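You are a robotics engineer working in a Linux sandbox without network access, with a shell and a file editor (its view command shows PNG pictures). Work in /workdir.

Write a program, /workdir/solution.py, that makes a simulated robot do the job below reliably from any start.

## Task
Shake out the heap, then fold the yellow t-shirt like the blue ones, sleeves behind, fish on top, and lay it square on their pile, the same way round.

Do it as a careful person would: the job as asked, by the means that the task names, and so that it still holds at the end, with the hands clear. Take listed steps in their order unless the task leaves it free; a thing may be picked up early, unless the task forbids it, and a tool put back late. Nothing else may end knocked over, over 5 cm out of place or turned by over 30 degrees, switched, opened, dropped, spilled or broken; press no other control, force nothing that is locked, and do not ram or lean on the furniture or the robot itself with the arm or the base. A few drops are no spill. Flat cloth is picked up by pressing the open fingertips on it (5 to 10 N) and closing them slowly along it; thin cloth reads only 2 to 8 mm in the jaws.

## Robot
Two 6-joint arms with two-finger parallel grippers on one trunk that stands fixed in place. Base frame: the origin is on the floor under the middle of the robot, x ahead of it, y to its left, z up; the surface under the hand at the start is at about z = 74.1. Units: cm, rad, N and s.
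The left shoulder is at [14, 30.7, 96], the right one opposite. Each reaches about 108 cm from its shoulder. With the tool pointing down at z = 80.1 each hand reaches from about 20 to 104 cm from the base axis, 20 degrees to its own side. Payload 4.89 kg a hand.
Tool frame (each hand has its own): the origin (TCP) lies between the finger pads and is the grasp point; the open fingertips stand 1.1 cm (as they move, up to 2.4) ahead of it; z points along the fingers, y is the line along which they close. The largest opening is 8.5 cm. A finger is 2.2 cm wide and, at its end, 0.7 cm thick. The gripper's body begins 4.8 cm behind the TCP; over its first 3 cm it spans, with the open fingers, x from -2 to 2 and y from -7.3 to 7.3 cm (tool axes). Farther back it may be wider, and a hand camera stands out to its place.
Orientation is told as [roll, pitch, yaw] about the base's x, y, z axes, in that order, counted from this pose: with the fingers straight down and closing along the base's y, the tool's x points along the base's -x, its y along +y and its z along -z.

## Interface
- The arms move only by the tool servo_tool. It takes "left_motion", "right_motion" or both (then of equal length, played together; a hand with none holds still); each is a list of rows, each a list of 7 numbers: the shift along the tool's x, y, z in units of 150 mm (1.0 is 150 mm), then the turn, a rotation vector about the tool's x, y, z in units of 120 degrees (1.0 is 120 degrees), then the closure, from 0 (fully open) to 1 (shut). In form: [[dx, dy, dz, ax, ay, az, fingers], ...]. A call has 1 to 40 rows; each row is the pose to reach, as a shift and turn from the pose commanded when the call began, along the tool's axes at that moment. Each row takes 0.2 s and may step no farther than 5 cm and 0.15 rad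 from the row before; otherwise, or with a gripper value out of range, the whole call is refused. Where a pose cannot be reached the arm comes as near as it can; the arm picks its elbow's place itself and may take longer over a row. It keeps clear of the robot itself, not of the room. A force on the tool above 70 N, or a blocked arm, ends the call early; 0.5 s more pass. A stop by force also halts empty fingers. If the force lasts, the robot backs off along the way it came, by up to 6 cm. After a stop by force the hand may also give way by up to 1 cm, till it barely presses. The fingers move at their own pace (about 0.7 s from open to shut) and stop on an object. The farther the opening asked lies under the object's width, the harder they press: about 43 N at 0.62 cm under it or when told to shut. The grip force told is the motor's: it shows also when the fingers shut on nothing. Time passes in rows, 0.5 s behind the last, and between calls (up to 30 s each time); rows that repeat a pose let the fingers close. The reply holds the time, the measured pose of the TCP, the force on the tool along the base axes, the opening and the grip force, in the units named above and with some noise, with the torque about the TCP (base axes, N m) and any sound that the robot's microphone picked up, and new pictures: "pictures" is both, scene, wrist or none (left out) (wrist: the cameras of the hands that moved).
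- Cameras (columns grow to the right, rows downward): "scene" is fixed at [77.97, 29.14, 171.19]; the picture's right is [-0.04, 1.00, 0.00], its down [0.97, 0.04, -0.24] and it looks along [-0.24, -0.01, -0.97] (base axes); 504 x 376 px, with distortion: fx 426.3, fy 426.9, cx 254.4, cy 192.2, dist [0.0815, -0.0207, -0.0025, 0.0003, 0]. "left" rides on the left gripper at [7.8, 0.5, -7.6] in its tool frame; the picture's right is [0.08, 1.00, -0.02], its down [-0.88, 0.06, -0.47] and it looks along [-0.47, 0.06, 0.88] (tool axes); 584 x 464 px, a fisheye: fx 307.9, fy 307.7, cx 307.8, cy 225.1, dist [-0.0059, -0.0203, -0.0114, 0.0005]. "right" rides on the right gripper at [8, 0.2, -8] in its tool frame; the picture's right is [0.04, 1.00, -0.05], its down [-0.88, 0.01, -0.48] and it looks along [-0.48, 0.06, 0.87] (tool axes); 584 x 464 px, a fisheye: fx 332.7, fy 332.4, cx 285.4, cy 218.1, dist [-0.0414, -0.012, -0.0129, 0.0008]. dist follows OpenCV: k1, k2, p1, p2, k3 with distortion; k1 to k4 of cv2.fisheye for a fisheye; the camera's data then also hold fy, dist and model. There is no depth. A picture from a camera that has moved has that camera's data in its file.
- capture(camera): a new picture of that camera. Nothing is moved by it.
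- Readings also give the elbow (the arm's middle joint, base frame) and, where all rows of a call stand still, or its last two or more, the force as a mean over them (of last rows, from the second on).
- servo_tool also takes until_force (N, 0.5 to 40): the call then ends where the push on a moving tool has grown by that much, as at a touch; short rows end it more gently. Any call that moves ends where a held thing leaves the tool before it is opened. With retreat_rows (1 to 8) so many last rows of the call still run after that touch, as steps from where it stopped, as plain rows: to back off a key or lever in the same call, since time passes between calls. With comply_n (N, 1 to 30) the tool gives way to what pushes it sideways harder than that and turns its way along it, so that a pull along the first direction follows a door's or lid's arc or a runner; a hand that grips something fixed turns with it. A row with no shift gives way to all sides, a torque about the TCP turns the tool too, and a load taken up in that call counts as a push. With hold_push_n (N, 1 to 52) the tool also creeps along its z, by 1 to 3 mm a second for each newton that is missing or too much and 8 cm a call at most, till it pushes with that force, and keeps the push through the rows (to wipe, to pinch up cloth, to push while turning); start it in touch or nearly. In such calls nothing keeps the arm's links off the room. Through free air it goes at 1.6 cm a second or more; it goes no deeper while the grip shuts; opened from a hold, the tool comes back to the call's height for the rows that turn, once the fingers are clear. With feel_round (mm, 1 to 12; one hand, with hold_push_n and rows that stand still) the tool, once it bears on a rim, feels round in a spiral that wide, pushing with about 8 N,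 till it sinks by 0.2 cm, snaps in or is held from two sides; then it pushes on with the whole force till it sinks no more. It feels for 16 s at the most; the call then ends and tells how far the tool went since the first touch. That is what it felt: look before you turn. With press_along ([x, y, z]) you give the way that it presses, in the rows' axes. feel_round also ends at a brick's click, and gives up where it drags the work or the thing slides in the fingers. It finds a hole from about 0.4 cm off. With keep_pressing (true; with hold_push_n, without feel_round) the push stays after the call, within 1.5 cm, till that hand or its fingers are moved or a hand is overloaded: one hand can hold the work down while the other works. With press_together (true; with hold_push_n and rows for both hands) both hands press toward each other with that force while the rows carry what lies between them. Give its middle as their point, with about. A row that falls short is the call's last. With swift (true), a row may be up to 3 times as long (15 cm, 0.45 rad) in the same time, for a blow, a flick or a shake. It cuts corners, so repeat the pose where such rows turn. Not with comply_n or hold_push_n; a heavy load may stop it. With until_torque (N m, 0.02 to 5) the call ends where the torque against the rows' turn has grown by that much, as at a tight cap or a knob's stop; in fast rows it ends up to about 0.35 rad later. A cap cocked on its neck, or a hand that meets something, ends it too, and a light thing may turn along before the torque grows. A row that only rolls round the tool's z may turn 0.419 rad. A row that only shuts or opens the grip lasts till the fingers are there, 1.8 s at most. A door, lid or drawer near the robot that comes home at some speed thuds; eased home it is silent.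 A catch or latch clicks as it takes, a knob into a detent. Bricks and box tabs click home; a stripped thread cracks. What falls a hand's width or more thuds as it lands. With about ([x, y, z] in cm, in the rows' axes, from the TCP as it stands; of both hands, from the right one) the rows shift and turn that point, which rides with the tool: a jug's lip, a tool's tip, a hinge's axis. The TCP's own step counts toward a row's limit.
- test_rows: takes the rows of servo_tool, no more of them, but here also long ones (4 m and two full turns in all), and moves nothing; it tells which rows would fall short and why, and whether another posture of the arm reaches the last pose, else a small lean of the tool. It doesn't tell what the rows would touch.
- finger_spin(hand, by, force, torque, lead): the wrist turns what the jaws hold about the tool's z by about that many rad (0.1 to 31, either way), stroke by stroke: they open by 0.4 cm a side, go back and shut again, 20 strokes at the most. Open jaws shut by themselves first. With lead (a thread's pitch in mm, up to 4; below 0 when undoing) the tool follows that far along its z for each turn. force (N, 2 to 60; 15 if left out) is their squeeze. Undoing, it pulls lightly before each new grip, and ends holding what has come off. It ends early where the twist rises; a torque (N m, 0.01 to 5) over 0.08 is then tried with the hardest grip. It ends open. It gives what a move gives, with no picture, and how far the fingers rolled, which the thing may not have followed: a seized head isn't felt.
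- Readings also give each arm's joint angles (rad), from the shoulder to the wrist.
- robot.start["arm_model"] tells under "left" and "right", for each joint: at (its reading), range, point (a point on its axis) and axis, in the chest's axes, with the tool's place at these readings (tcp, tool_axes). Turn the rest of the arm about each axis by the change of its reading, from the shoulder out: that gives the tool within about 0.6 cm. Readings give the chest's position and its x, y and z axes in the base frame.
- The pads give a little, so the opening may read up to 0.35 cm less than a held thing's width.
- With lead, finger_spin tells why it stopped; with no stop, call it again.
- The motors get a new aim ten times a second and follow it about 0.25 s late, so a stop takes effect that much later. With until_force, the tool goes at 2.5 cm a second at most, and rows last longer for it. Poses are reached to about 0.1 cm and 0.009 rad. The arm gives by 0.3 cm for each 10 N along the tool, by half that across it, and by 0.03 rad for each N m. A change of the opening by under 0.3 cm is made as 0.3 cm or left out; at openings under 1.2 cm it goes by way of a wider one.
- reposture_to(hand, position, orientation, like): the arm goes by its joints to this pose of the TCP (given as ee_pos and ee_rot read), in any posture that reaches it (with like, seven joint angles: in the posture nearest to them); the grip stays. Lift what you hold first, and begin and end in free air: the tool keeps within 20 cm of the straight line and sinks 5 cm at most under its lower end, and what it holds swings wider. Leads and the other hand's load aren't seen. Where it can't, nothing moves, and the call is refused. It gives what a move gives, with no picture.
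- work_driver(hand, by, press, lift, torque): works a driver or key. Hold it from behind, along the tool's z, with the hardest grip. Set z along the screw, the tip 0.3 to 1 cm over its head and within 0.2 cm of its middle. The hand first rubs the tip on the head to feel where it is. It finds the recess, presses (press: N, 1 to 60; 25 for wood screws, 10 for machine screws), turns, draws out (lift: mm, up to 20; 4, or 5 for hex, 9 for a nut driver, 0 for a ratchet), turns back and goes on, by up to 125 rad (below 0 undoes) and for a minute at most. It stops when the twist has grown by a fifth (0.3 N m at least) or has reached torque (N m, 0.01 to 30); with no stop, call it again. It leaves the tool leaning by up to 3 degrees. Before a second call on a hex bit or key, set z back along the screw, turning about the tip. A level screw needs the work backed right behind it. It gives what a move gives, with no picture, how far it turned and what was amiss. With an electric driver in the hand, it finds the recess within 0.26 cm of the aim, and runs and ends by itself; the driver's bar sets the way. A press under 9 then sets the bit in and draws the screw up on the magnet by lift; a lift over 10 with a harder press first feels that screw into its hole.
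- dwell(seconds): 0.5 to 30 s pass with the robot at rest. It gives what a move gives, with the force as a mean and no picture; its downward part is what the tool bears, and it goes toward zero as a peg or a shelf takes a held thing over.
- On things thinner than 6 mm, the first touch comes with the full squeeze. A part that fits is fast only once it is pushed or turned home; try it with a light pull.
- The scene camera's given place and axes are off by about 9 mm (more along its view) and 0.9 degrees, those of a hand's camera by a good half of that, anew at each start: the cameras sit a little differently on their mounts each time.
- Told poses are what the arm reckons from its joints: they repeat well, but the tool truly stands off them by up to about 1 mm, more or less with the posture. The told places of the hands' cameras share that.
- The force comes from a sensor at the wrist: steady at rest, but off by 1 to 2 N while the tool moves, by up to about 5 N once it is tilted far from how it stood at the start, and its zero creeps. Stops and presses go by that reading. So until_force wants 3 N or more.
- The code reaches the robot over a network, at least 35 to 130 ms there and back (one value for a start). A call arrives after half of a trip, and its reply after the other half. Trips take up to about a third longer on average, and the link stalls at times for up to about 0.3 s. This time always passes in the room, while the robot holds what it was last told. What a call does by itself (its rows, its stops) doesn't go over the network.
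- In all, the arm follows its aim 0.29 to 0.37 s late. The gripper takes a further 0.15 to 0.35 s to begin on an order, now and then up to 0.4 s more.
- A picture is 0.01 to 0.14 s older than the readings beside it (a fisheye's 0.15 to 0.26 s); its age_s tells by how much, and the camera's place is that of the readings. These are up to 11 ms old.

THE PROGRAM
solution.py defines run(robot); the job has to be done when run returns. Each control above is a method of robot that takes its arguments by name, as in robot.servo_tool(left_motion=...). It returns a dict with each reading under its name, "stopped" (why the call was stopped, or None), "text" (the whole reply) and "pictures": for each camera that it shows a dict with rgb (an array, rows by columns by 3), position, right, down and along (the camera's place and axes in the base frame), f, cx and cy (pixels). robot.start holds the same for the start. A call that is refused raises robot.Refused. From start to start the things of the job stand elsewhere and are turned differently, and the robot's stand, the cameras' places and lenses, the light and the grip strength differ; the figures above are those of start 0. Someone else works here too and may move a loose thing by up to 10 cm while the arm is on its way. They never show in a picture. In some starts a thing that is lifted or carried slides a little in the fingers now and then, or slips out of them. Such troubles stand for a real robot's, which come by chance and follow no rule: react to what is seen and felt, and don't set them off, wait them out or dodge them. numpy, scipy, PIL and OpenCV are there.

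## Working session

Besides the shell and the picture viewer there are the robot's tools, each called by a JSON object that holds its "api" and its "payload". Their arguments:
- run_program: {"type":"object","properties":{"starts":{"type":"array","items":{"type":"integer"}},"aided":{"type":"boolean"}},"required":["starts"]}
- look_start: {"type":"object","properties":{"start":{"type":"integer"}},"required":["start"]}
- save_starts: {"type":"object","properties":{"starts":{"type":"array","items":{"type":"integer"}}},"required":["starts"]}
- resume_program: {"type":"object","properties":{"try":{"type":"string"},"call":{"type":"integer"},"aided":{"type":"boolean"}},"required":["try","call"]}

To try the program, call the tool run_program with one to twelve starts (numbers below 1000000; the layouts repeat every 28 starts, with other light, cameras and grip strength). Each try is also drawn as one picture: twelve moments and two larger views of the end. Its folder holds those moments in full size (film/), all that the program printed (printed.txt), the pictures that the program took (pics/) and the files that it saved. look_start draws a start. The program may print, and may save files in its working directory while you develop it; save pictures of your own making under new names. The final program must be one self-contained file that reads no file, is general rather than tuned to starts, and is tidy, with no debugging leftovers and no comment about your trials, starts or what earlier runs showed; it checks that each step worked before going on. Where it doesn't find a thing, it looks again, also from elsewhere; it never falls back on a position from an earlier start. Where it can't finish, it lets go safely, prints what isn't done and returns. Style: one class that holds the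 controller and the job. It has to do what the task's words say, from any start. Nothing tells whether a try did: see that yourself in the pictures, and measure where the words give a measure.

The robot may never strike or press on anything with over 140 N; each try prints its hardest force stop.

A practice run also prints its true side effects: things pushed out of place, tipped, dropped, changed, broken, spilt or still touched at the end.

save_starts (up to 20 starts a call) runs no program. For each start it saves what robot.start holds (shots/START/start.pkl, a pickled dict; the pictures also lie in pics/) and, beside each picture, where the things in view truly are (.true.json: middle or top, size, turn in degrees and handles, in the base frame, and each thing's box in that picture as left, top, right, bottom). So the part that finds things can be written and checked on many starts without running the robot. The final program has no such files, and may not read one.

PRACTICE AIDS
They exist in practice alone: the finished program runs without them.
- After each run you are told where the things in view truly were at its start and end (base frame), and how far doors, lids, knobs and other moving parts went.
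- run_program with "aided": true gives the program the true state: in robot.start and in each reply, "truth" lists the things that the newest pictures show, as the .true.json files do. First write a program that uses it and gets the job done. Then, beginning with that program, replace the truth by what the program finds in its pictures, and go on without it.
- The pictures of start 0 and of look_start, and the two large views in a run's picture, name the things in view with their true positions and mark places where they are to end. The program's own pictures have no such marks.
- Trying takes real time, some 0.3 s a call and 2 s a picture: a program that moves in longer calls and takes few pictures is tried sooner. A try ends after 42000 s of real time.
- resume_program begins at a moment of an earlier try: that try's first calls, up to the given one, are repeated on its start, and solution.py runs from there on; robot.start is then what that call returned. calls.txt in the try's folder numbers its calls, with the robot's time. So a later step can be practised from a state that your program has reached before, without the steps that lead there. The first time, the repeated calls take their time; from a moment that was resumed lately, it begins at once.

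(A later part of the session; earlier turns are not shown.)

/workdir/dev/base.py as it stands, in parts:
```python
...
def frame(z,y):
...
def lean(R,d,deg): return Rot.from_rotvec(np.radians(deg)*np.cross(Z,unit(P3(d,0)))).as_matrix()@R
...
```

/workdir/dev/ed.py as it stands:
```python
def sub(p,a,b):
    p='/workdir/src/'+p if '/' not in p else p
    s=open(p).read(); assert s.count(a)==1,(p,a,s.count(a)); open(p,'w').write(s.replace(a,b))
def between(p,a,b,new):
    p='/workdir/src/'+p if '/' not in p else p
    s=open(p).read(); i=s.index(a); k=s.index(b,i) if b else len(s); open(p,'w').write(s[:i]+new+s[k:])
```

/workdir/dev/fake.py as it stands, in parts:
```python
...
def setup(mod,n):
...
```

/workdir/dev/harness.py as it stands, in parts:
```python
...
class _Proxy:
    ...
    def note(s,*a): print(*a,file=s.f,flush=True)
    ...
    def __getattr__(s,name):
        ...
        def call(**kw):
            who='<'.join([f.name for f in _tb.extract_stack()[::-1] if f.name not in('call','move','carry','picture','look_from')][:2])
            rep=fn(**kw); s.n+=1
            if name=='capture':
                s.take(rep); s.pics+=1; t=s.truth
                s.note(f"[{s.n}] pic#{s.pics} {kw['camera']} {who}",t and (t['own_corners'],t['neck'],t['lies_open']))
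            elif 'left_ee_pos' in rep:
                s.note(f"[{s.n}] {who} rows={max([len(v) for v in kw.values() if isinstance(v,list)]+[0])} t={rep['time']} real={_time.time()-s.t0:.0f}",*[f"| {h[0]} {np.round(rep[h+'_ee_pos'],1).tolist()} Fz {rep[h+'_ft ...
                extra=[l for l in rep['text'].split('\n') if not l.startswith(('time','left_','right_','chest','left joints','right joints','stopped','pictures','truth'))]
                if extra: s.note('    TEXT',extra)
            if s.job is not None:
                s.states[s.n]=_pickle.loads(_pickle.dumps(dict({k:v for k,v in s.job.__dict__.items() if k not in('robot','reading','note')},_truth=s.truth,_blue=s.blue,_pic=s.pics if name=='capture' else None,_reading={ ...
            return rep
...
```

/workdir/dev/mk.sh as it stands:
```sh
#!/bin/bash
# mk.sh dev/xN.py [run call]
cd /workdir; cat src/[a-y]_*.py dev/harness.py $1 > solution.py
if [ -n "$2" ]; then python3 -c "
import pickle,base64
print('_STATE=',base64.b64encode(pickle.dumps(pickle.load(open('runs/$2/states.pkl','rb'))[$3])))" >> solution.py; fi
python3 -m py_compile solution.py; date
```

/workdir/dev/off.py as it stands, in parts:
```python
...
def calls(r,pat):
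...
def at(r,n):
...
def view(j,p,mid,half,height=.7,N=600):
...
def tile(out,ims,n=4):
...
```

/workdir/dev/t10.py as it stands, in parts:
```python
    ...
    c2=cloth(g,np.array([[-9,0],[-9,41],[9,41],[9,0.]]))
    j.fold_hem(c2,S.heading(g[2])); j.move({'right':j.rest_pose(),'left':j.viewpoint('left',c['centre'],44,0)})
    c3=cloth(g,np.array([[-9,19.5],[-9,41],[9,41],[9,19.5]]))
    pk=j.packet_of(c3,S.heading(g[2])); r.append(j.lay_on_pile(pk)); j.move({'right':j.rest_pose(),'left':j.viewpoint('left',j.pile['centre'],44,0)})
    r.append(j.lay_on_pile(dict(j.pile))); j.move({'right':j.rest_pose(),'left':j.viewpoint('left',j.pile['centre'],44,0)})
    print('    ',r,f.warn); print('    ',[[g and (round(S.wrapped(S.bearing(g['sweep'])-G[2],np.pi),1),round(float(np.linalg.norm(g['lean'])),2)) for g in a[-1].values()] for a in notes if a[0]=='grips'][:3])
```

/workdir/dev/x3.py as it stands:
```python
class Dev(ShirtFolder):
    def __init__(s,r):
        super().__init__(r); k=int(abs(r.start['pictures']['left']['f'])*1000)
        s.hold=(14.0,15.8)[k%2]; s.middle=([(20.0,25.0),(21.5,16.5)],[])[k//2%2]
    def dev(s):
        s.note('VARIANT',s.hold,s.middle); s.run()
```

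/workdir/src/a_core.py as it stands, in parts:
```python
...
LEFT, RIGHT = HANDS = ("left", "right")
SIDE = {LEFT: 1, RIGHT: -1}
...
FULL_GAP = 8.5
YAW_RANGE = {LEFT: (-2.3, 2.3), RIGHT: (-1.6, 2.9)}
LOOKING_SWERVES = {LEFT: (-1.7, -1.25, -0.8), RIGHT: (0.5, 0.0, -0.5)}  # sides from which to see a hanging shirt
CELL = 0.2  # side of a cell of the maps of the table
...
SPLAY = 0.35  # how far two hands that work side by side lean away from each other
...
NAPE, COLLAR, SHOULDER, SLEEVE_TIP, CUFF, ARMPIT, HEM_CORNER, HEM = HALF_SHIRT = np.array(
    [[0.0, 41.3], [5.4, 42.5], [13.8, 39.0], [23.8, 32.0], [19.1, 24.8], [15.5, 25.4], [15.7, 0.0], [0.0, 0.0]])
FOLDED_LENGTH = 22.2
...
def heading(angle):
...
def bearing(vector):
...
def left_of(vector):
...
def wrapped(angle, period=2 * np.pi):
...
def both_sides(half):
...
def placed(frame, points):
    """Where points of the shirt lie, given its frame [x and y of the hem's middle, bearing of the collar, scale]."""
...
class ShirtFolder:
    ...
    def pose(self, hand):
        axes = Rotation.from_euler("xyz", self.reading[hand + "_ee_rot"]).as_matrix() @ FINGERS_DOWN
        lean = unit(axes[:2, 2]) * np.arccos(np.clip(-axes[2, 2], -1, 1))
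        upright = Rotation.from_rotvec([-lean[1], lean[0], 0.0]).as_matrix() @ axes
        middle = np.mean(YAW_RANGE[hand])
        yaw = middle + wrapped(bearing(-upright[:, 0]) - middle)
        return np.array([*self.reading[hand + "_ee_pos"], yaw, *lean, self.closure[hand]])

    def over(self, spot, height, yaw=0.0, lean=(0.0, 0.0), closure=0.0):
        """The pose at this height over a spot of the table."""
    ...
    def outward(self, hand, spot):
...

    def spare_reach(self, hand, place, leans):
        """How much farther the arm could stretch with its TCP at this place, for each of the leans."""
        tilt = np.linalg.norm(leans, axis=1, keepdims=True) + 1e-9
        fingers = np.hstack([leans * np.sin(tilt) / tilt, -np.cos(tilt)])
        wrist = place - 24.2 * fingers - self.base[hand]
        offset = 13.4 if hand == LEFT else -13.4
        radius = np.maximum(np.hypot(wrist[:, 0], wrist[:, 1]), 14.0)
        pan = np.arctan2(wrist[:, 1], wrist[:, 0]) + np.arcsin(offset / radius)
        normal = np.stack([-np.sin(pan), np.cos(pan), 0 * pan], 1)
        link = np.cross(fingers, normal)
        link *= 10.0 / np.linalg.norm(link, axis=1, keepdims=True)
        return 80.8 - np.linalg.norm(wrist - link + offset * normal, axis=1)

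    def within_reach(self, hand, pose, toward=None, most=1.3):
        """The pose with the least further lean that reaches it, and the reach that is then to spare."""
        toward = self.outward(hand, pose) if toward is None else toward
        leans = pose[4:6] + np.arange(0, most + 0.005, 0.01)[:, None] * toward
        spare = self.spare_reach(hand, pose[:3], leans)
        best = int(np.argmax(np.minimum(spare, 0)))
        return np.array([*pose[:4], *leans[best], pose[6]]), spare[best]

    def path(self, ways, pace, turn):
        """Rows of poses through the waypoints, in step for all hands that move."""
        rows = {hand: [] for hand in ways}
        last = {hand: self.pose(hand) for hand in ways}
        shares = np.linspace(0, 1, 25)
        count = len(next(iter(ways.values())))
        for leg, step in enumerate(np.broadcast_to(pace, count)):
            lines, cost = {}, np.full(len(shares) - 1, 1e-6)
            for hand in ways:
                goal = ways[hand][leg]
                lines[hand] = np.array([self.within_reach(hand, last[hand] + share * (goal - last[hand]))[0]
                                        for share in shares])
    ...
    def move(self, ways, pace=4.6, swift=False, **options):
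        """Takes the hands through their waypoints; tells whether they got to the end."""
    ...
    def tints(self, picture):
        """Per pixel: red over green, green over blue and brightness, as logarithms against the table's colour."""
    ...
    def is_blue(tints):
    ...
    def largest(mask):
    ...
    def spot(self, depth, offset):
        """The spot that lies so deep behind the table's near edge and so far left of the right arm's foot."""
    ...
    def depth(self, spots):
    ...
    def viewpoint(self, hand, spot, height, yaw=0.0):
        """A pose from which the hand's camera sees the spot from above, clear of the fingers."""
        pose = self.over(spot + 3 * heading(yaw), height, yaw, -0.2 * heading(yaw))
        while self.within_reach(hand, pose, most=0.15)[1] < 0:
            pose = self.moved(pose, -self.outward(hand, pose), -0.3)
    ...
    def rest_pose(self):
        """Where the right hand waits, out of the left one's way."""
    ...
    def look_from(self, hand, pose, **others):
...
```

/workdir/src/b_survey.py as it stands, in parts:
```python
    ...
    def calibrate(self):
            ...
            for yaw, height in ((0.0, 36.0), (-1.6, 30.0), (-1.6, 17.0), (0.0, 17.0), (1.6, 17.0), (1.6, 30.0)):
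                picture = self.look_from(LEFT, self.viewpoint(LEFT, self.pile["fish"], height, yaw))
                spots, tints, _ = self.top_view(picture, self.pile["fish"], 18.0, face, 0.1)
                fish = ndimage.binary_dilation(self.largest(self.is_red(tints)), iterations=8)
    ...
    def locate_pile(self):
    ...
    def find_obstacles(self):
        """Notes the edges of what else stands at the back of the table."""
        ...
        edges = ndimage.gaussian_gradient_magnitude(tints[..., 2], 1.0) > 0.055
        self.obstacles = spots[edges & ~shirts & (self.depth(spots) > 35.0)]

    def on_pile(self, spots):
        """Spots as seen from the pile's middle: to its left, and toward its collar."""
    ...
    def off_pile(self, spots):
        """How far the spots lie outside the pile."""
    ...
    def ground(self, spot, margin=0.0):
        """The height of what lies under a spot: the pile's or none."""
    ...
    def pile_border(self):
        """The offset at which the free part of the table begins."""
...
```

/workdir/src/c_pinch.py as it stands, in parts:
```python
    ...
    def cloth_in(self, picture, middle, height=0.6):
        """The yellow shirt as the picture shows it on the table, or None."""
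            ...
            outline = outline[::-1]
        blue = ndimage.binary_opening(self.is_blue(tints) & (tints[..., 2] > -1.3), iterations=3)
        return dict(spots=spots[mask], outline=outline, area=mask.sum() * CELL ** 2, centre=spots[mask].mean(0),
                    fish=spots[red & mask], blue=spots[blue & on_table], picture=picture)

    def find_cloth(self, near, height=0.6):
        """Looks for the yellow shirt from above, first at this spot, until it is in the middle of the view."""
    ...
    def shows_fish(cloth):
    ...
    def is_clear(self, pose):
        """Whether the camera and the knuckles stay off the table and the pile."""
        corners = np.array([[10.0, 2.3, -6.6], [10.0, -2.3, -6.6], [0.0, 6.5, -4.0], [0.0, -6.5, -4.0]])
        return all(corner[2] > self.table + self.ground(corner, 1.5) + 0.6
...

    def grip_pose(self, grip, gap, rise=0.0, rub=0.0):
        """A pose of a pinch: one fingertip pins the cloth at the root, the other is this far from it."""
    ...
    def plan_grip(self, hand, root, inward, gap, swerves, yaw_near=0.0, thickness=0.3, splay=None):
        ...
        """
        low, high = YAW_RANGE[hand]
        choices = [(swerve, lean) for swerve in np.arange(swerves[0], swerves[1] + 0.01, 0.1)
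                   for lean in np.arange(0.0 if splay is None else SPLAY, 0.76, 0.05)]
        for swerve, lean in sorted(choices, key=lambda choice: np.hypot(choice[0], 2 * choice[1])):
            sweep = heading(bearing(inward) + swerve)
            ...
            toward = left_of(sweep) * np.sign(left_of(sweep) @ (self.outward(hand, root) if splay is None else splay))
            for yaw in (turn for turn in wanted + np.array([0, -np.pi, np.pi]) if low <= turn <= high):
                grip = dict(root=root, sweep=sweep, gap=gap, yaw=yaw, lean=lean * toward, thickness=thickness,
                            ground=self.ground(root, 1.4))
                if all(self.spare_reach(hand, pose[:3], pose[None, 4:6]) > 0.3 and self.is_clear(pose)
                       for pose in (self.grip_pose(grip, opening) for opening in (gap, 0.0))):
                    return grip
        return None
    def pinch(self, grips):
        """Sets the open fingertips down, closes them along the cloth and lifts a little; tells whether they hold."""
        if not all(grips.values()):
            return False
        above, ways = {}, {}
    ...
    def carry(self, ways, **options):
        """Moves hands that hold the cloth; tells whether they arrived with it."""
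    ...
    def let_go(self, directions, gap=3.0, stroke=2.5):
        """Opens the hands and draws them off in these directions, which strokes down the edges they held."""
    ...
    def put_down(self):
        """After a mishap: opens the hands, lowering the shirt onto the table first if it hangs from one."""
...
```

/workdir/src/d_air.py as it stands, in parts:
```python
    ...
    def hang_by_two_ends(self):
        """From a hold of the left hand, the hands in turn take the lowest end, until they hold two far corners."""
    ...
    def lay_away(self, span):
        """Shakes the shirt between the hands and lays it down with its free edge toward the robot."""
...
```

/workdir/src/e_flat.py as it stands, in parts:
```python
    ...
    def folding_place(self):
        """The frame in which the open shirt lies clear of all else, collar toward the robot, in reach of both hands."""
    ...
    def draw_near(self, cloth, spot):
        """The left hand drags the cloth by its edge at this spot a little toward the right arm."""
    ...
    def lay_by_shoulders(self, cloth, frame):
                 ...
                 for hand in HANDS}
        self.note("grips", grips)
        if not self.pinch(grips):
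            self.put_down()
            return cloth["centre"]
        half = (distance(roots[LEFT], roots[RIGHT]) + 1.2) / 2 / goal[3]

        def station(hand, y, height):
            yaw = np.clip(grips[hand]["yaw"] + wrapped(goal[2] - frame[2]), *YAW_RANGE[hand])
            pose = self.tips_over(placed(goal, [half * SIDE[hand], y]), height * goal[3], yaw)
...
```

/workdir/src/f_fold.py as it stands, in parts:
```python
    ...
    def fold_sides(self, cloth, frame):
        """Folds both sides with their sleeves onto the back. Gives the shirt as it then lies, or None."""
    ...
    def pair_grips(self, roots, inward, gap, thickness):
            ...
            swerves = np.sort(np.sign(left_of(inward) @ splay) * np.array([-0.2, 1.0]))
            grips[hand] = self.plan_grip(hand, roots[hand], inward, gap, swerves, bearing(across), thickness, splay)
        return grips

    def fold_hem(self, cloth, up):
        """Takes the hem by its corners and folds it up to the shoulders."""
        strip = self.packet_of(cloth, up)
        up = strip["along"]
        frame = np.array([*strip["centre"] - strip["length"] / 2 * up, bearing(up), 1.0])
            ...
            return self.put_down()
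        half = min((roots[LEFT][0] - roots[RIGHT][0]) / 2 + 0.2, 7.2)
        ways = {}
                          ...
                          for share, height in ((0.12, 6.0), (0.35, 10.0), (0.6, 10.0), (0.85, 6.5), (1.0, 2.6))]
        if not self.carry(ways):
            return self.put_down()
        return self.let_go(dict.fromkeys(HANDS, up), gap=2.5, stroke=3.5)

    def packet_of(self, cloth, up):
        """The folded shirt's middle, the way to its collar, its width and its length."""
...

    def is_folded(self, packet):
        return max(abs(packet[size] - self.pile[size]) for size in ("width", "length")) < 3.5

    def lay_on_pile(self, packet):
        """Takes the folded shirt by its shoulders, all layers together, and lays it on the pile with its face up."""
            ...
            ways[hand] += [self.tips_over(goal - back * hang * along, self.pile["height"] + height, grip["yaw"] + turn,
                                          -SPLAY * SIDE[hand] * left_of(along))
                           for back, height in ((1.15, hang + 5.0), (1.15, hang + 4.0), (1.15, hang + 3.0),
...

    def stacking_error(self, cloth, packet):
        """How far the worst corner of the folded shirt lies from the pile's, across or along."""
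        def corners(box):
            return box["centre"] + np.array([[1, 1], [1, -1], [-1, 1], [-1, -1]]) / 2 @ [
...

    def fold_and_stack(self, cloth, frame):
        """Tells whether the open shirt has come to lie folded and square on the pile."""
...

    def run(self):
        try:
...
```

```bash
cd /workdir && grep -n "within_reach" src/*.py | grep -v "def " && python3 - <<'E'
import sys; sys.path.insert(0,'dev')
from ed import *
between('a_core.py','    def within_reach','        spare = self.spare_reach(hand, pose[:3], leans)','''    def within_reach(self, hand, pose, most=1.0):
        """The pose leaned outward just enough to be reached, and the reach that is then to spare."""
        leans = pose[4:6] + np.linspace(0, most, 130)[:, None] * (1.3 * self.outward(hand, pose) - pose[4:6])
''')
sub('a_core.py','most=0.15)[1]','most=0.1)[1]')
sub('c_pinch.py','np.hypot(choice[0], 2 * choice[1])','abs(choice[0]) + 3 * choice[1] ** 2')
sub('e_flat.py','''        if not self.pinch(grips):
            self.put_down()
''','''        if not grips[RIGHT]:
            self.draw_near(cloth, roots[RIGHT] + 4.0 * up)
            return cloth["centre"]
        if not self.pinch(grips):
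            self.put_down()
''')
sub('f_fold.py','''    def fold_hem(self, cloth, up):
        """Takes the hem by its corners and folds it up to the shoulders."""
        strip = self.packet_of(cloth, up)
''','''    def fold_hem(self, cloth, strip):
        """Takes the hem by its corners and folds it up to the shoulders."""
''')
between('f_fold.py','''        if not all(grips.values()):
            return self.draw_near''','        half = min(','''        if not grips[RIGHT]:
            self.draw_near(cloth, placed(frame, [-strip["width"] / 2, 9.0]))
        if not self.pinch(grips):
            return
''')
sub('f_fold.py','''        if not self.carry(ways):
            return self.put_down()
        return self.let_go(dict.fromkeys(HANDS, up), gap=2.5, stroke=3.5)
''','''        if self.carry(ways):
            self.let_go(dict.fromkeys(HANDS, up), gap=2.5, stroke=3.5)
''')
sub('f_fold.py','def lay_on_pile(self, packet):','def lay_on_pile(self, cloth, packet):')
sub('f_fold.py','''        self.note("grips", grips)
        if not self.pinch(grips):
            return False
        hang''','''        self.note("grips", grips)
        if not grips[RIGHT]:
            self.draw_near(cloth, packet["centre"] + 2.0 * up - packet["width"] / 2 * across)
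        if not self.pinch(grips):
            return False
        hang''')
between('f_fold.py','    def is_folded','    def lay_on_pile','''    def is_folded(self, packet, parts=1.0):
        """Whether the packet is about as wide as the pile and so many times as long."""
        return (abs(packet["width"] - self.pile["width"]) < 3.5
                and abs(packet["length"] - parts * self.pile["length"]) < 3.5)

''')
between('f_fold.py','    def stacking_error','        def corners','''    def stacking_error(self, packet):
        """How far the worst corner of the folded shirt lies from the pile's, across or along."""
''')
between('f_fold.py','    def fold_and_stack','    def run(self)','''    def follow_pile(self, cloth):
        """Corrects the pile's place where blue shows farther out beside the yellow shirt than it could."""
        if len(cloth["blue"]) * CELL ** 2 > 20:
            half = np.array([self.pile["width"], self.pile["length"]]) / 2
            low, high = np.percentile(self.on_pile(cloth["blue"]), [1, 99], axis=0)
            shift = (high - half) * (high - half > 1.0) + (low + half) * (low + half < -1.0)
            self.note("blue", low, high, shift)
            self.pile["centre"] = self.pile["centre"] + shift @ [left_of(self.pile["along"]), self.pile["along"]]

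    def fold_and_stack(self, cloth, frame):
        """Tells whether the open shirt has come to lie folded and square on the pile."""
        cloth = self.fold_sides(cloth, frame)
        if not cloth:
            return False
        packet = self.packet_of(cloth, heading(frame[2]))
        lays = 0
        for _ in range(9):
            self.note("PACKET", packet)
            if self.is_folded(packet, COLLAR[1] / FOLDED_LENGTH):
                self.fold_hem(cloth, packet)
            elif not self.is_folded(packet) or lays == 3:
                break
            elif self.lay_on_pile(cloth, packet):
                packet, lays = self.pile, lays + 1
            self.put_down()
            if not lays:
                self.locate_pile()
            cloth = self.find_cloth(packet["centre"], self.ground(packet["centre"]) + 1.0)
            packet = self.packet_of(cloth, packet["along"])
            if lays:
                self.follow_pile(cloth)
                self.note("STACKED", packet, self.stacking_error(packet), self.robot.truth)
                if not self.shows_fish(cloth):
                    break
                if self.stacking_error(packet) < 1.5 + 0.3 * lays:
                    return True
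        return False

''')
sub('b_survey.py','''            picture = self.look_from(LEFT, self.viewpoint(LEFT, self.pile["fish"], height, yaw))
            pile =''','''            picture = self.look_from(LEFT, self.viewpoint(LEFT, self.pile["fish"], height, yaw), right=self.rest_pose())
            pile =''')
sub('c_pinch.py','blue = ndimage.binary_opening(self.is_blue(tints) & (tints[..., 2] > -1.3), iterations=3)','blue = self.largest(ndimage.binary_opening(self.is_blue(tints) & (tints[..., 2] > -1.3) & on_table, iterations=3))')
sub('c_pinch.py','blue=spots[blue & on_table]','blue=spots[blue & (self.off_pile(spots) < 12.0)]')
sub('dev/harness.py',"            rep=fn(**kw); s.n+=1\n","            if _time.time()-s.t0>globals().get('_CAP',4200): raise TimeoutError('cap')\n            rep=fn(**kw); s.n+=1\n")
sub('dev/t10.py',"j.fold_hem(c2,S.heading(g[2]))","j.fold_hem(c2,j.packet_of(c2,S.heading(g[2])))")
sub('dev/t10.py',"j.lay_on_pile(pk)","j.lay_on_pile(c3,pk)")
sub('dev/t10.py',"j.lay_on_pile(dict(j.pile))","j.lay_on_pile(c3,dict(j.pile))")
sub('dev/t10.py',"round(S.wrapped(S.bearing(g['sweep'])-G[2],np.pi),1)","round(float(S.wrapped(S.bearing(g['sweep'])-G[2],np.pi)),1)")
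E
dev/mk.sh dev/x3.py; python3 dev/t10.py 0 3 5 6 10 13 18 19 20 21 26 27 &
cat > dev/t11.py <<'E'
from off import *
from fake import setup
np.set_printoptions(precision=2,suppress=True)
for n in map(int,sys.argv[1:]) if sys.argv[1:] else range(28):
    f,j=setup(S,n); j.move({'right':j.rest_pose(),'left':j.over(f.things[0]['centre'],8,closure=1)})
    drops=iter([30,38,36,47]); rng=np.random.default_rng(n)
    def take(h,holder,take=j.take_lowest):
        top=j.pose(holder)[:3]; tip=top+[*rng.uniform(-5,5,2),-next(drops)]
        j.low_ends=lambda *a:[tip]; j.silhouette=lambda p:None; j.lowest_tip=lambda *a:tip
        return take(h,holder)
    j.take_lowest=take
    s=j.hang_by_two_ends(); j.lay_away(s+2.5); j.move({'right':j.rest_pose(),'left':j.viewpoint('left',np.array([65,40.]),44,0)})
    print(n,round(s),f.st['time'],f.warn)
E
python3 dev/t11.py > v/t11.txt; wait; cat v/t11.txt
```

```text
src/a_core.py:167:                lines[hand] = np.array([self.within_reach(hand, last[hand] + share * (goal - last[hand]))[0]
src/a_core.py:271:        while self.within_reach(hand, pose, most=0.15)[1] < 0:
src/b_survey.py:64:        low = self.within_reach(LEFT, self.over(spot, height, closure=0.5))[0]
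src/d_air.py:143:            while not self.is_clear(self.within_reach(RIGHT, pose)[0]):
src/e_flat.py:55:                lean = self.within_reach(hand, pose)[0][4:6]
src/e_flat.py:62:        while first < 6.0 and min(self.within_reach(hand, station(hand, first, 39.0))[1] for hand in HANDS) < -0.05:
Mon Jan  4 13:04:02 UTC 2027
0 vm 56 ahead 0.01 along 0.00 goal [87.5  32.09  2.64  1.03] off 3.1 depth 2..52 0.1s
     [[-8.0], True, True, True, True, True, True] []
     [[(0.0, 0.0), (0.0, 0.0)], [(-0.0, 0.35), (-0.5, 0.5)], [(-0.1, 0.35), (-0.1, 0.35)]]
3 vm 61 ahead 0.08 along -0.31 goal [85.28 33.53  2.64  1.03] off 3.4 depth 3..54 0.1s
     [[-8.0], True, True, True, True, True, True] []
     [[(0.0, 0.0), (0.0, 0.0)], [(-0.0, 0.35), (-0.8, 0.5)], [(-0.1, 0.35), (-0.1, 0.35)]]
5 vm 58 ahead 0.13 along 0.26 goal [83.84 38.69  2.74  1.03] off 2.4 depth 4..55 0.1s
     [[-8.0], True, True, True, True, True, True] []
     [[(0.0, 0.0), (0.0, 0.0)], [(0.0, 0.35), None], [(0.1, 0.35), (0.1, 0.35)]]
6 vm 61 ahead -0.06 along -0.26 goal [91.47 25.5   2.59  1.03] off 4.6 depth 4..54 0.1s
     [[-8.0], True, True, True, True, True, True] []
     [[(0.0, 0.0), (0.0, 0.0)], [(0.6, 0.35), (-0.7, 0.45)], [(-0.1, 0.35), (-0.1, 0.35)]]
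10 vm 67 ahead -0.26 along -0.65 goal [92.58 19.    2.49  1.03] off 6.1 depth 2..51 0.1s
     [[-8.0], True, True, True, True, True, True] [('<module>', {'left jump': 0.46})]
     [[(0.0, 0.0), (0.0, 0.0)], [(0.9, 0.35), (-0.0, 0.35)], [(0.1, 0.35), (0.1, 0.35)]]
13 vm 59 ahead -0.15 along -0.54 goal [94.55 16.04  2.44  1.03] off 6.0 depth 2..53 0.1s
     [[-8.0], True, True, True, True, True, True] []
     [[(0.0, 0.0), (0.0, 0.0)], [(1.0, 0.45), (-0.1, 0.35)], [(-0.1, 0.35), (-0.1, 0.35)]]
18 vm 61 ahead -0.09 along 0.49 goal [93.25 27.44  2.64  1.03] off 2.7 depth 2..52 0.1s
     [[-8.0], True, True, True, True, True, True] [('<module>', {'left jump': 0.46}), ('lay_on_pile<<module>', {'near': 1.4})]
     [[(0.0, 0.0), (0.0, 0.0)], [(0.6, 0.35), (-0.7, 0.6)], [(-0.1, 0.35), (-0.1, 0.35)]]
19 vm 68 ahead -0.15 along -0.14 goal [90.98 27.21  2.54  1.03] off 3.0 depth 3..53 0.1s
     [[-8.0], True, True, True, True, True, True] []
     [[(0.0, 0.0), (0.0, 0.0)], [(0.6, 0.35), (-0.2, 0.5)], [(-0.1, 0.35), (0.0, 0.35)]]
20 vm 65 ahead 0.04 along -0.33 goal [84.42 35.86  2.69  1.03] off 3.3 depth 4..54 0.1s
     [[-8.0], True, True, True, True, True, True] []
     [[(0.0, 0.0), (0.0, 0.0)], [(-0.0, 0.35), (-0.9, 0.6)], [(0.1, 0.35), (0.1, 0.35)]]
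21 vm 70 ahead -0.06 along -0.45 goal [89.15 30.79  2.54  1.03] off 4.2 depth 2..53 0.1s
     [[-8.0], True, True, True, True, True, True] []
     [[(0.0, 0.0), (0.0, 0.05)], [(0.5, 0.35), (-0.8, 0.6)], [(-0.1, 0.35), (0.1, 0.45)]]
26 vm 60 ahead 0.06 along 0.19 goal [86.63 38.4   2.79  1.03] off 2.6 depth 3..52 0.1s
     [[-8.0], True, True, True, True, True, True] []
     [[(0.0, 0.0), (0.0, 0.0)], [(-0.0, 0.35), None], [(-0.1, 0.35), (-0.1, 0.35)]]
27 vm 58 ahead 0.19 along -0.37 goal [77.78 39.56  2.74  1.03] off 5.6 depth 3..54 0.1s
     [[-8.0], True, True, True, True, True, True] []
     [[(0.0, 0.0), (0.0, 0.0)], [(0.0, 0.35), (-0.1, 0.5)], [(0.1, 0.35), (0.1, 0.35)]]
0 47 65.0 []
1 47 63.6 []
2 47 63.4 []
3 47 65.4 [('take_lowest<take', {'left jump': 0.46})]
4 47 64.8 []
5 47 65.8 [('take_lowest<take', {'left jump': 0.52})]
6 47 66.0 []
7 47 62.8 []
8 47 64.0 [('take_lowest<take', {'left jump': 0.7})]
9 47 63.6 []
10 47 64.4 []
11 47 65.4 [('take_lowest<take', {'left jump': 0.46, 'left tight': 2.73})]
12 47 65.8 []
13 47 64.2 []
14 47 65.8 []
15 47 64.6 [('take_lowest<take', {'left tight': 2.71})]
16 47 64.0 []
17 47 64.0 []
18 47 64.4 []
19 47 64.0 [('take_lowest<take', {'left jump': 0.73})]
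20 47 65.4 [('take_lowest<take', {'left tight': 2.7}), ('lay_away<<module>', {'left jump': 0.49})]
21 47 66.2 [('take_lowest<take', {'left jump': 0.69})]
22 47 62.8 []
23 47 64.0 [('take_lowest<take', {'left jump': 0.69})]
24 47 65.4 []
25 47 64.6 []
26 47 66.0 []
27 47 66.6 [('take_lowest<take', {'left tight': 2.73}), ('take_lowest<take', {'left tight': 2.76, 'left short': 6.1, 'left jump': 0.73})]
```

```bash
cd /workdir && python3 - <<'E'
import sys; sys.path.insert(0,'dev')
from ed import *
sub('a_core.py','YAW_RANGE = {LEFT: (-2.3, 2.3), RIGHT: (-1.6, 2.9)}\n','WRIST_TURN = 2.95  # how far a hand can turn either way from the plane of its arm\n')
sub('a_core.py','''        middle = np.mean(YAW_RANGE[hand])
        yaw = middle + wrapped(bearing(-upright[:, 0]) - middle)
        return np.array([*self.reading[hand + "_ee_pos"], yaw, *lean, self.closure[hand]])
''','''        place = np.array(self.reading[hand + "_ee_pos"])
        pan = self.posture(hand, place, lean[None])[0][0]
        return np.array([*place, pan + wrapped(bearing(-upright[:, 0]) - pan), *lean, self.closure[hand]])
''')
sub('a_core.py','''    def spare_reach(self, hand, place, leans):
        """How much farther the arm could stretch with its TCP at this place, for each of the leans."""''','''    def posture(self, hand, place, leans):
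        """With the TCP at this place, for each of the leans: the arm's bearing, and how much farther it could stretch."""''')
sub('a_core.py','        return 80.8 - np','        return pan, 80.8 - np')
between('a_core.py','        """The pose leaned outward','    def path','''        """The pose leaned outward and turned back just enough to be reached, and the reach that is then to spare."""
        leans = pose[4:6] + np.arange(0, most + 0.004, 0.008)[:, None] * (1.3 * self.outward(hand, pose) - pose[4:6])
        pans, spare = self.posture(hand, pose[:3], leans)
        best = int(np.argmax(np.minimum(spare, 0)))
        yaw = np.clip(pose[3], pans[best] - WRIST_TURN, pans[best] + WRIST_TURN)
        return np.array([*pose[:3], yaw, *leans[best], pose[6]]), spare[best]

''')
sub('c_pinch.py','        low, high = YAW_RANGE[hand]\n','')
sub('c_pinch.py','for yaw in (turn for turn in wanted + np.array([0, -np.pi, np.pi]) if low <= turn <= high):','for yaw in (wanted, wanted - np.pi * np.sign(wanted)):')
sub('c_pinch.py','''                if all(self.spare_reach(hand, pose[:3], pose[None, 4:6]) > 0.3 and self.is_clear(pose)
                       for pose in (self.grip_pose(grip, opening) for opening in (gap, 0.0))):
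''','''                if all(self.is_possible(hand, self.grip_pose(grip, opening)) for opening in (gap, 0.0)):
''')
sub('c_pinch.py','''    def grip_pose(''','''    def is_possible(self, hand, pose):
        nearest, spare = self.within_reach(hand, pose, most=0.0)
        return spare > 0.3 and nearest[3] == pose[3] and self.is_clear(pose)

    def grip_pose(''')
sub('c_pinch.py','[0.0, -6.5, -4.0]])','[0.0, -6.5, -4.0], [-11.5, 0.0, -14.0]])')
sub('e_flat.py','yaw = np.clip(grips[hand]["yaw"] + wrapped(goal[2] - frame[2]), *YAW_RANGE[hand])','yaw = grips[hand]["yaw"] + wrapped(goal[2] - frame[2])')
sub('f_fold.py','swerves, bearing(across), thickness','swerves, bearing(splay), thickness')
E
dev/mk.sh dev/x3.py; python3 dev/t10.py 0 3 5 6 10 13 14 11 > v/t.txt &  python3 dev/t10.py  18 19 20 21 26 27 24 9; wait; cat v/t.txt
```

```text
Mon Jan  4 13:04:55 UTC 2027
18 vm 61 ahead -0.09 along 0.49 goal [93.25 27.44  2.64  1.03] off 2.7 depth 2..52 0.2s
     [[-8.0], True, True, True, True, True, True] [('<module>', {'left jump': 0.46}), ('lay_on_pile<<module>', {'near': -0.6}), ('let_go<lay_on_pile', {'near': 2.5})]
     [[(0.0, 0.0), (0.0, 0.0)], [(0.6, 0.35), (-0.4, 0.6)], [(-0.1, 0.35), (-0.1, 0.35)]]
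19 vm 68 ahead -0.15 along -0.14 goal [90.98 27.21  2.54  1.03] off 3.0 depth 3..53 0.1s
     [[-8.0], True, True, True, True, True, True] [('lay_on_pile<<module>', {'near': 2.4})]
     [[(0.0, 0.0), (0.0, 0.0)], [(0.6, 0.35), (-0.2, 0.5)], [(-0.1, 0.35), (0.0, 0.35)]]
20 vm 65 ahead 0.04 along -0.33 goal [84.42 35.86  2.69  1.03] off 3.3 depth 4..54 0.1s
     [[-8.0], True, True, True, True, True, True] []
     [[(0.0, 0.0), (0.0, 0.0)], [(-0.0, 0.35), (-0.2, 0.55)], [(0.1, 0.35), (0.1, 0.35)]]
21 vm 70 ahead -0.06 along -0.45 goal [89.15 30.79  2.54  1.03] off 4.2 depth 2..53 0.1s
     [[-8.0], True, True, True, True, True, True] []
     [[(0.0, 0.0), (0.0, 0.05)], [(0.5, 0.35), (-0.1, 0.55)], [(-0.1, 0.35), (0.1, 0.45)]]
26 vm 60 ahead 0.06 along 0.19 goal [86.63 38.4   2.79  1.03] off 2.6 depth 3..52 0.1s
     [[-8.0], True, True, True, True, True, True] [('lay_on_pile<<module>', {'near': 1.8})]
     [[(0.0, 0.0), (0.0, 0.0)], [(-0.0, 0.35), None], [(-0.1, 0.35), (-0.1, 0.35)]]
27 vm 58 ahead 0.19 along -0.37 goal [77.78 39.56  2.74  1.03] off 5.6 depth 3..54 0.1s
     [[-8.0], True, True, True, True, True, True] []
     [[(0.0, 0.0), (0.0, 0.0)], [(0.0, 0.35), (-0.1, 0.5)], [(0.1, 0.35), (0.1, 0.35)]]
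24 vm 55 ahead 0.08 along -0.10 goal [84.65 31.94  2.64  1.03] off 5.3 depth 4..55 0.1s
     [[-8.0], True, True, True, True, True, True] [('lay_on_pile<<module>', {'near': 2.4})]
     [[(0.0, 0.0), (0.0, 0.0)], [(0.0, 0.35), (-0.1, 0.45)], [(-0.1, 0.35), (-0.1, 0.35)]]
9 vm 48 ahead -0.10 along 0.35 goal [90.6  17.97  2.64  1.03] off 7.1 depth 4..53 0.2s
     [[-8.0], True, True, True, True, True, True] [('lay_on_pile<<module>', {'near': 1.4})]
     [[(0.0, 0.0), (0.0, 0.0)], [(0.4, 0.35), (0.0, 0.35)], [(0.1, 0.35), (0.1, 0.35)]]
0 vm 56 ahead 0.01 along 0.00 goal [87.5  32.09  2.64  1.03] off 3.1 depth 2..52 0.1s
     [[-8.0], True, True, True, True, True, True] [('lay_on_pile<<module>', {'near': 2.1})]
     [[(0.0, 0.0), (0.0, 0.0)], [(-0.0, 0.35), (-0.1, 0.55)], [(-0.1, 0.35), (-0.1, 0.35)]]
3 vm 61 ahead 0.08 along -0.31 goal [85.28 33.53  2.64  1.03] off 3.4 depth 3..54 0.1s
     [[-8.0], True, True, True, True, True, True] []
     [[(0.0, 0.0), (0.0, 0.0)], [(-0.0, 0.35), (-0.1, 0.5)], [(-0.1, 0.35), (-0.1, 0.35)]]
5 vm 58 ahead 0.13 along 0.26 goal [83.84 38.69  2.74  1.03] off 2.4 depth 4..55 0.1s
     [[-8.0], True, True, True, True, True, True] [('lay_on_pile<<module>', {'near': 2.2})]
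     [[(0.0, 0.0), (0.0, 0.0)], [(0.0, 0.35), (-0.3, 0.65)], [(0.1, 0.35), (0.1, 0.35)]]
6 vm 61 ahead -0.06 along -0.26 goal [91.47 25.5   2.59  1.03] off 4.6 depth 4..54 0.1s
     [[-8.0], True, True, True, True, True, True] []
     [[(0.0, 0.0), (0.0, 0.0)], [(0.6, 0.35), (-0.2, 0.45)], [(-0.1, 0.35), (-0.1, 0.35)]]
10 vm 67 ahead -0.26 along -0.65 goal [92.58 19.    2.49  1.03] off 6.1 depth 2..51 0.1s
     [[-8.0], True, True, True, True, True, True] [('<module>', {'left jump': 0.46})]
     [[(0.0, 0.0), (0.0, 0.0)], [(0.9, 0.35), (-0.0, 0.35)], [(0.1, 0.35), (0.1, 0.35)]]
13 vm 59 ahead -0.15 along -0.54 goal [94.55 16.04  2.44  1.03] off 6.0 depth 2..53 0.1s
     [[-8.0], True, True, True, True, True, True] []
     [[(0.0, 0.0), (0.0, 0.0)], [(1.0, 0.45), (-0.1, 0.35)], [(-0.1, 0.35), (-0.1, 0.35)]]
14 vm 54 ahead 0.11 along -0.03 goal [83.69 33.49  2.69  1.03] off 4.7 depth 4..55 0.1s
     [[-8.0], True, True, True, True, True, True] [('lay_on_pile<<module>', {'near': 2.4})]
     [[(0.0, 0.0), (0.0, 0.0)], [(-0.0, 0.35), (-0.1, 0.45)], [(-0.1, 0.35), (-0.1, 0.35)]]
11 vm 53 ahead 0.14 along -0.37 goal [84.7  32.25  2.69  1.03] off 5.3 depth 4..55 0.1s
     [[-8.0], True, True, True, True, True, True] []
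     [[(0.0, 0.0), (0.0, 0.0)], [(-0.0, 0.35), (-0.0, 0.5)], [(-0.1, 0.35), (-0.1, 0.35)]]
```

```bash
cd /workdir && python3 - <<'E'
import sys; sys.path.insert(0,'dev')
from ed import *
sub('f_fold.py','-SPLAY * SIDE[hand] * left_of(along))','-1.25 * SPLAY * SIDE[hand] * left_of(along))')
E
dev/mk.sh dev/x3.py; python3 dev/t10.py 18 | head -2; python3 - <<'E'
import sys; sys.path.insert(0,'dev')
from off import *
np.set_printoptions(precision=2,suppress=True)
r='009_start8'
for c,h,up in((34,.6,[-1,.2]),(43,1.0,[-1,.2]),(57,5.2,None)):
    j,p,t=at(r,c); j.pile['height']=4.2; cl=j.cloth_in(p,np.array(p['position'][:2]),h); pk=j.packet_of(cl,np.array(up) if up else j.pile['along']); print(c,pk,j.is_folded(pk),j.is_folded(pk,42.5/22.2),j.shows_fish(cl))
j.note=print; print(j.pile,j.stacking_error(pk)); j.follow_pile(cl)
ims=[]
for r in sorted(glob.glob('runs/008*'))[:8]:
    c=calls(r,'find_cloth')[0]; j,p,t=at(r,c); j.look_from=lambda *a,**k:p; j.find_obstacles(); m=j.spot(48,j.pile_border()+12)
    im,px=view(j,p,m,40,0,400)
    for q in px(j.obstacles): im[q[1],q[0]]=(255,0,0)
    cv2.polylines(im,[px(S.placed(j.folding_place(),S.both_sides(S.HALF_SHIRT)))],1,(0,150,0)); ims.append(im)
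tile('v/a.png',ims)
E
```

```text
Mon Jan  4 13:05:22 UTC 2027
18 vm 61 ahead -0.09 along 0.49 goal [93.25 27.44  2.64  1.03] off 2.7 depth 2..52 0.1s
     [[-8.0], True, True, True, True, True, True] [('<module>', {'left jump': 0.46}), ('lay_on_pile<<module>', {'near': 0.7})]
34 {'centre': array([66.13, 31.86]), 'along': array([-0.97,  0.25]), 'width': np.float64(19.656930211967335), 'length': np.float64(41.99472044038768)} False True False
43 {'centre': array([56.63, 34.62]), 'along': array([-0.95,  0.31]), 'width': np.float64(19.60336198153017), 'length': np.float64(22.236818367557976)} True False False
57 {'centre': array([66.57, -3.86]), 'along': array([0.92, 0.38]), 'width': np.float64(18.782669164490827), 'length': np.float64(20.70889027468379)} True False True
{'centre': array([66.87, -2.56]), 'along': array([0.97, 0.24]), 'height': 4.2, 'length': np.float64(21.925221408506403), 'width': np.float64(18.238679553107083), 'fish': array([65.01, -3.8 ])} 2.9085983973780873
```

View /workdir/v/a.png

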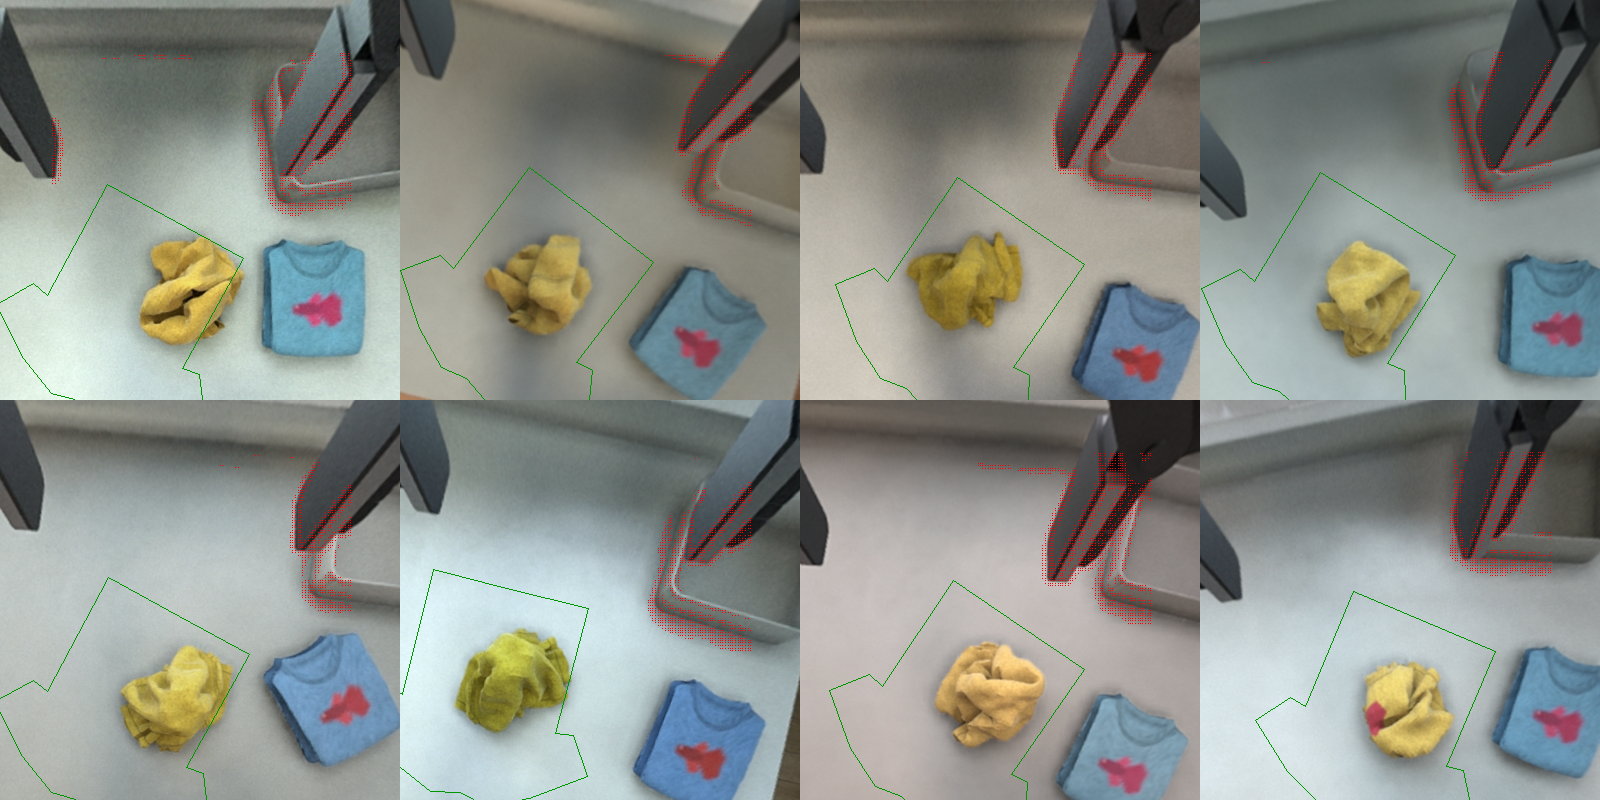

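```bash
cd /workdir && python3 - <<'E'
import sys; sys.path.insert(0,'dev')
from ed import *
sub('b_survey.py','(self.depth(spots) > 35.0)]','(np.abs(self.depth(spots) - 50.0) < 15.0)]')
E
dev/mk.sh dev/x3.py; mkdir -p dev/src_010; cp src/*.py dev/src_010/
```

```text
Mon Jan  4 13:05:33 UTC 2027
```

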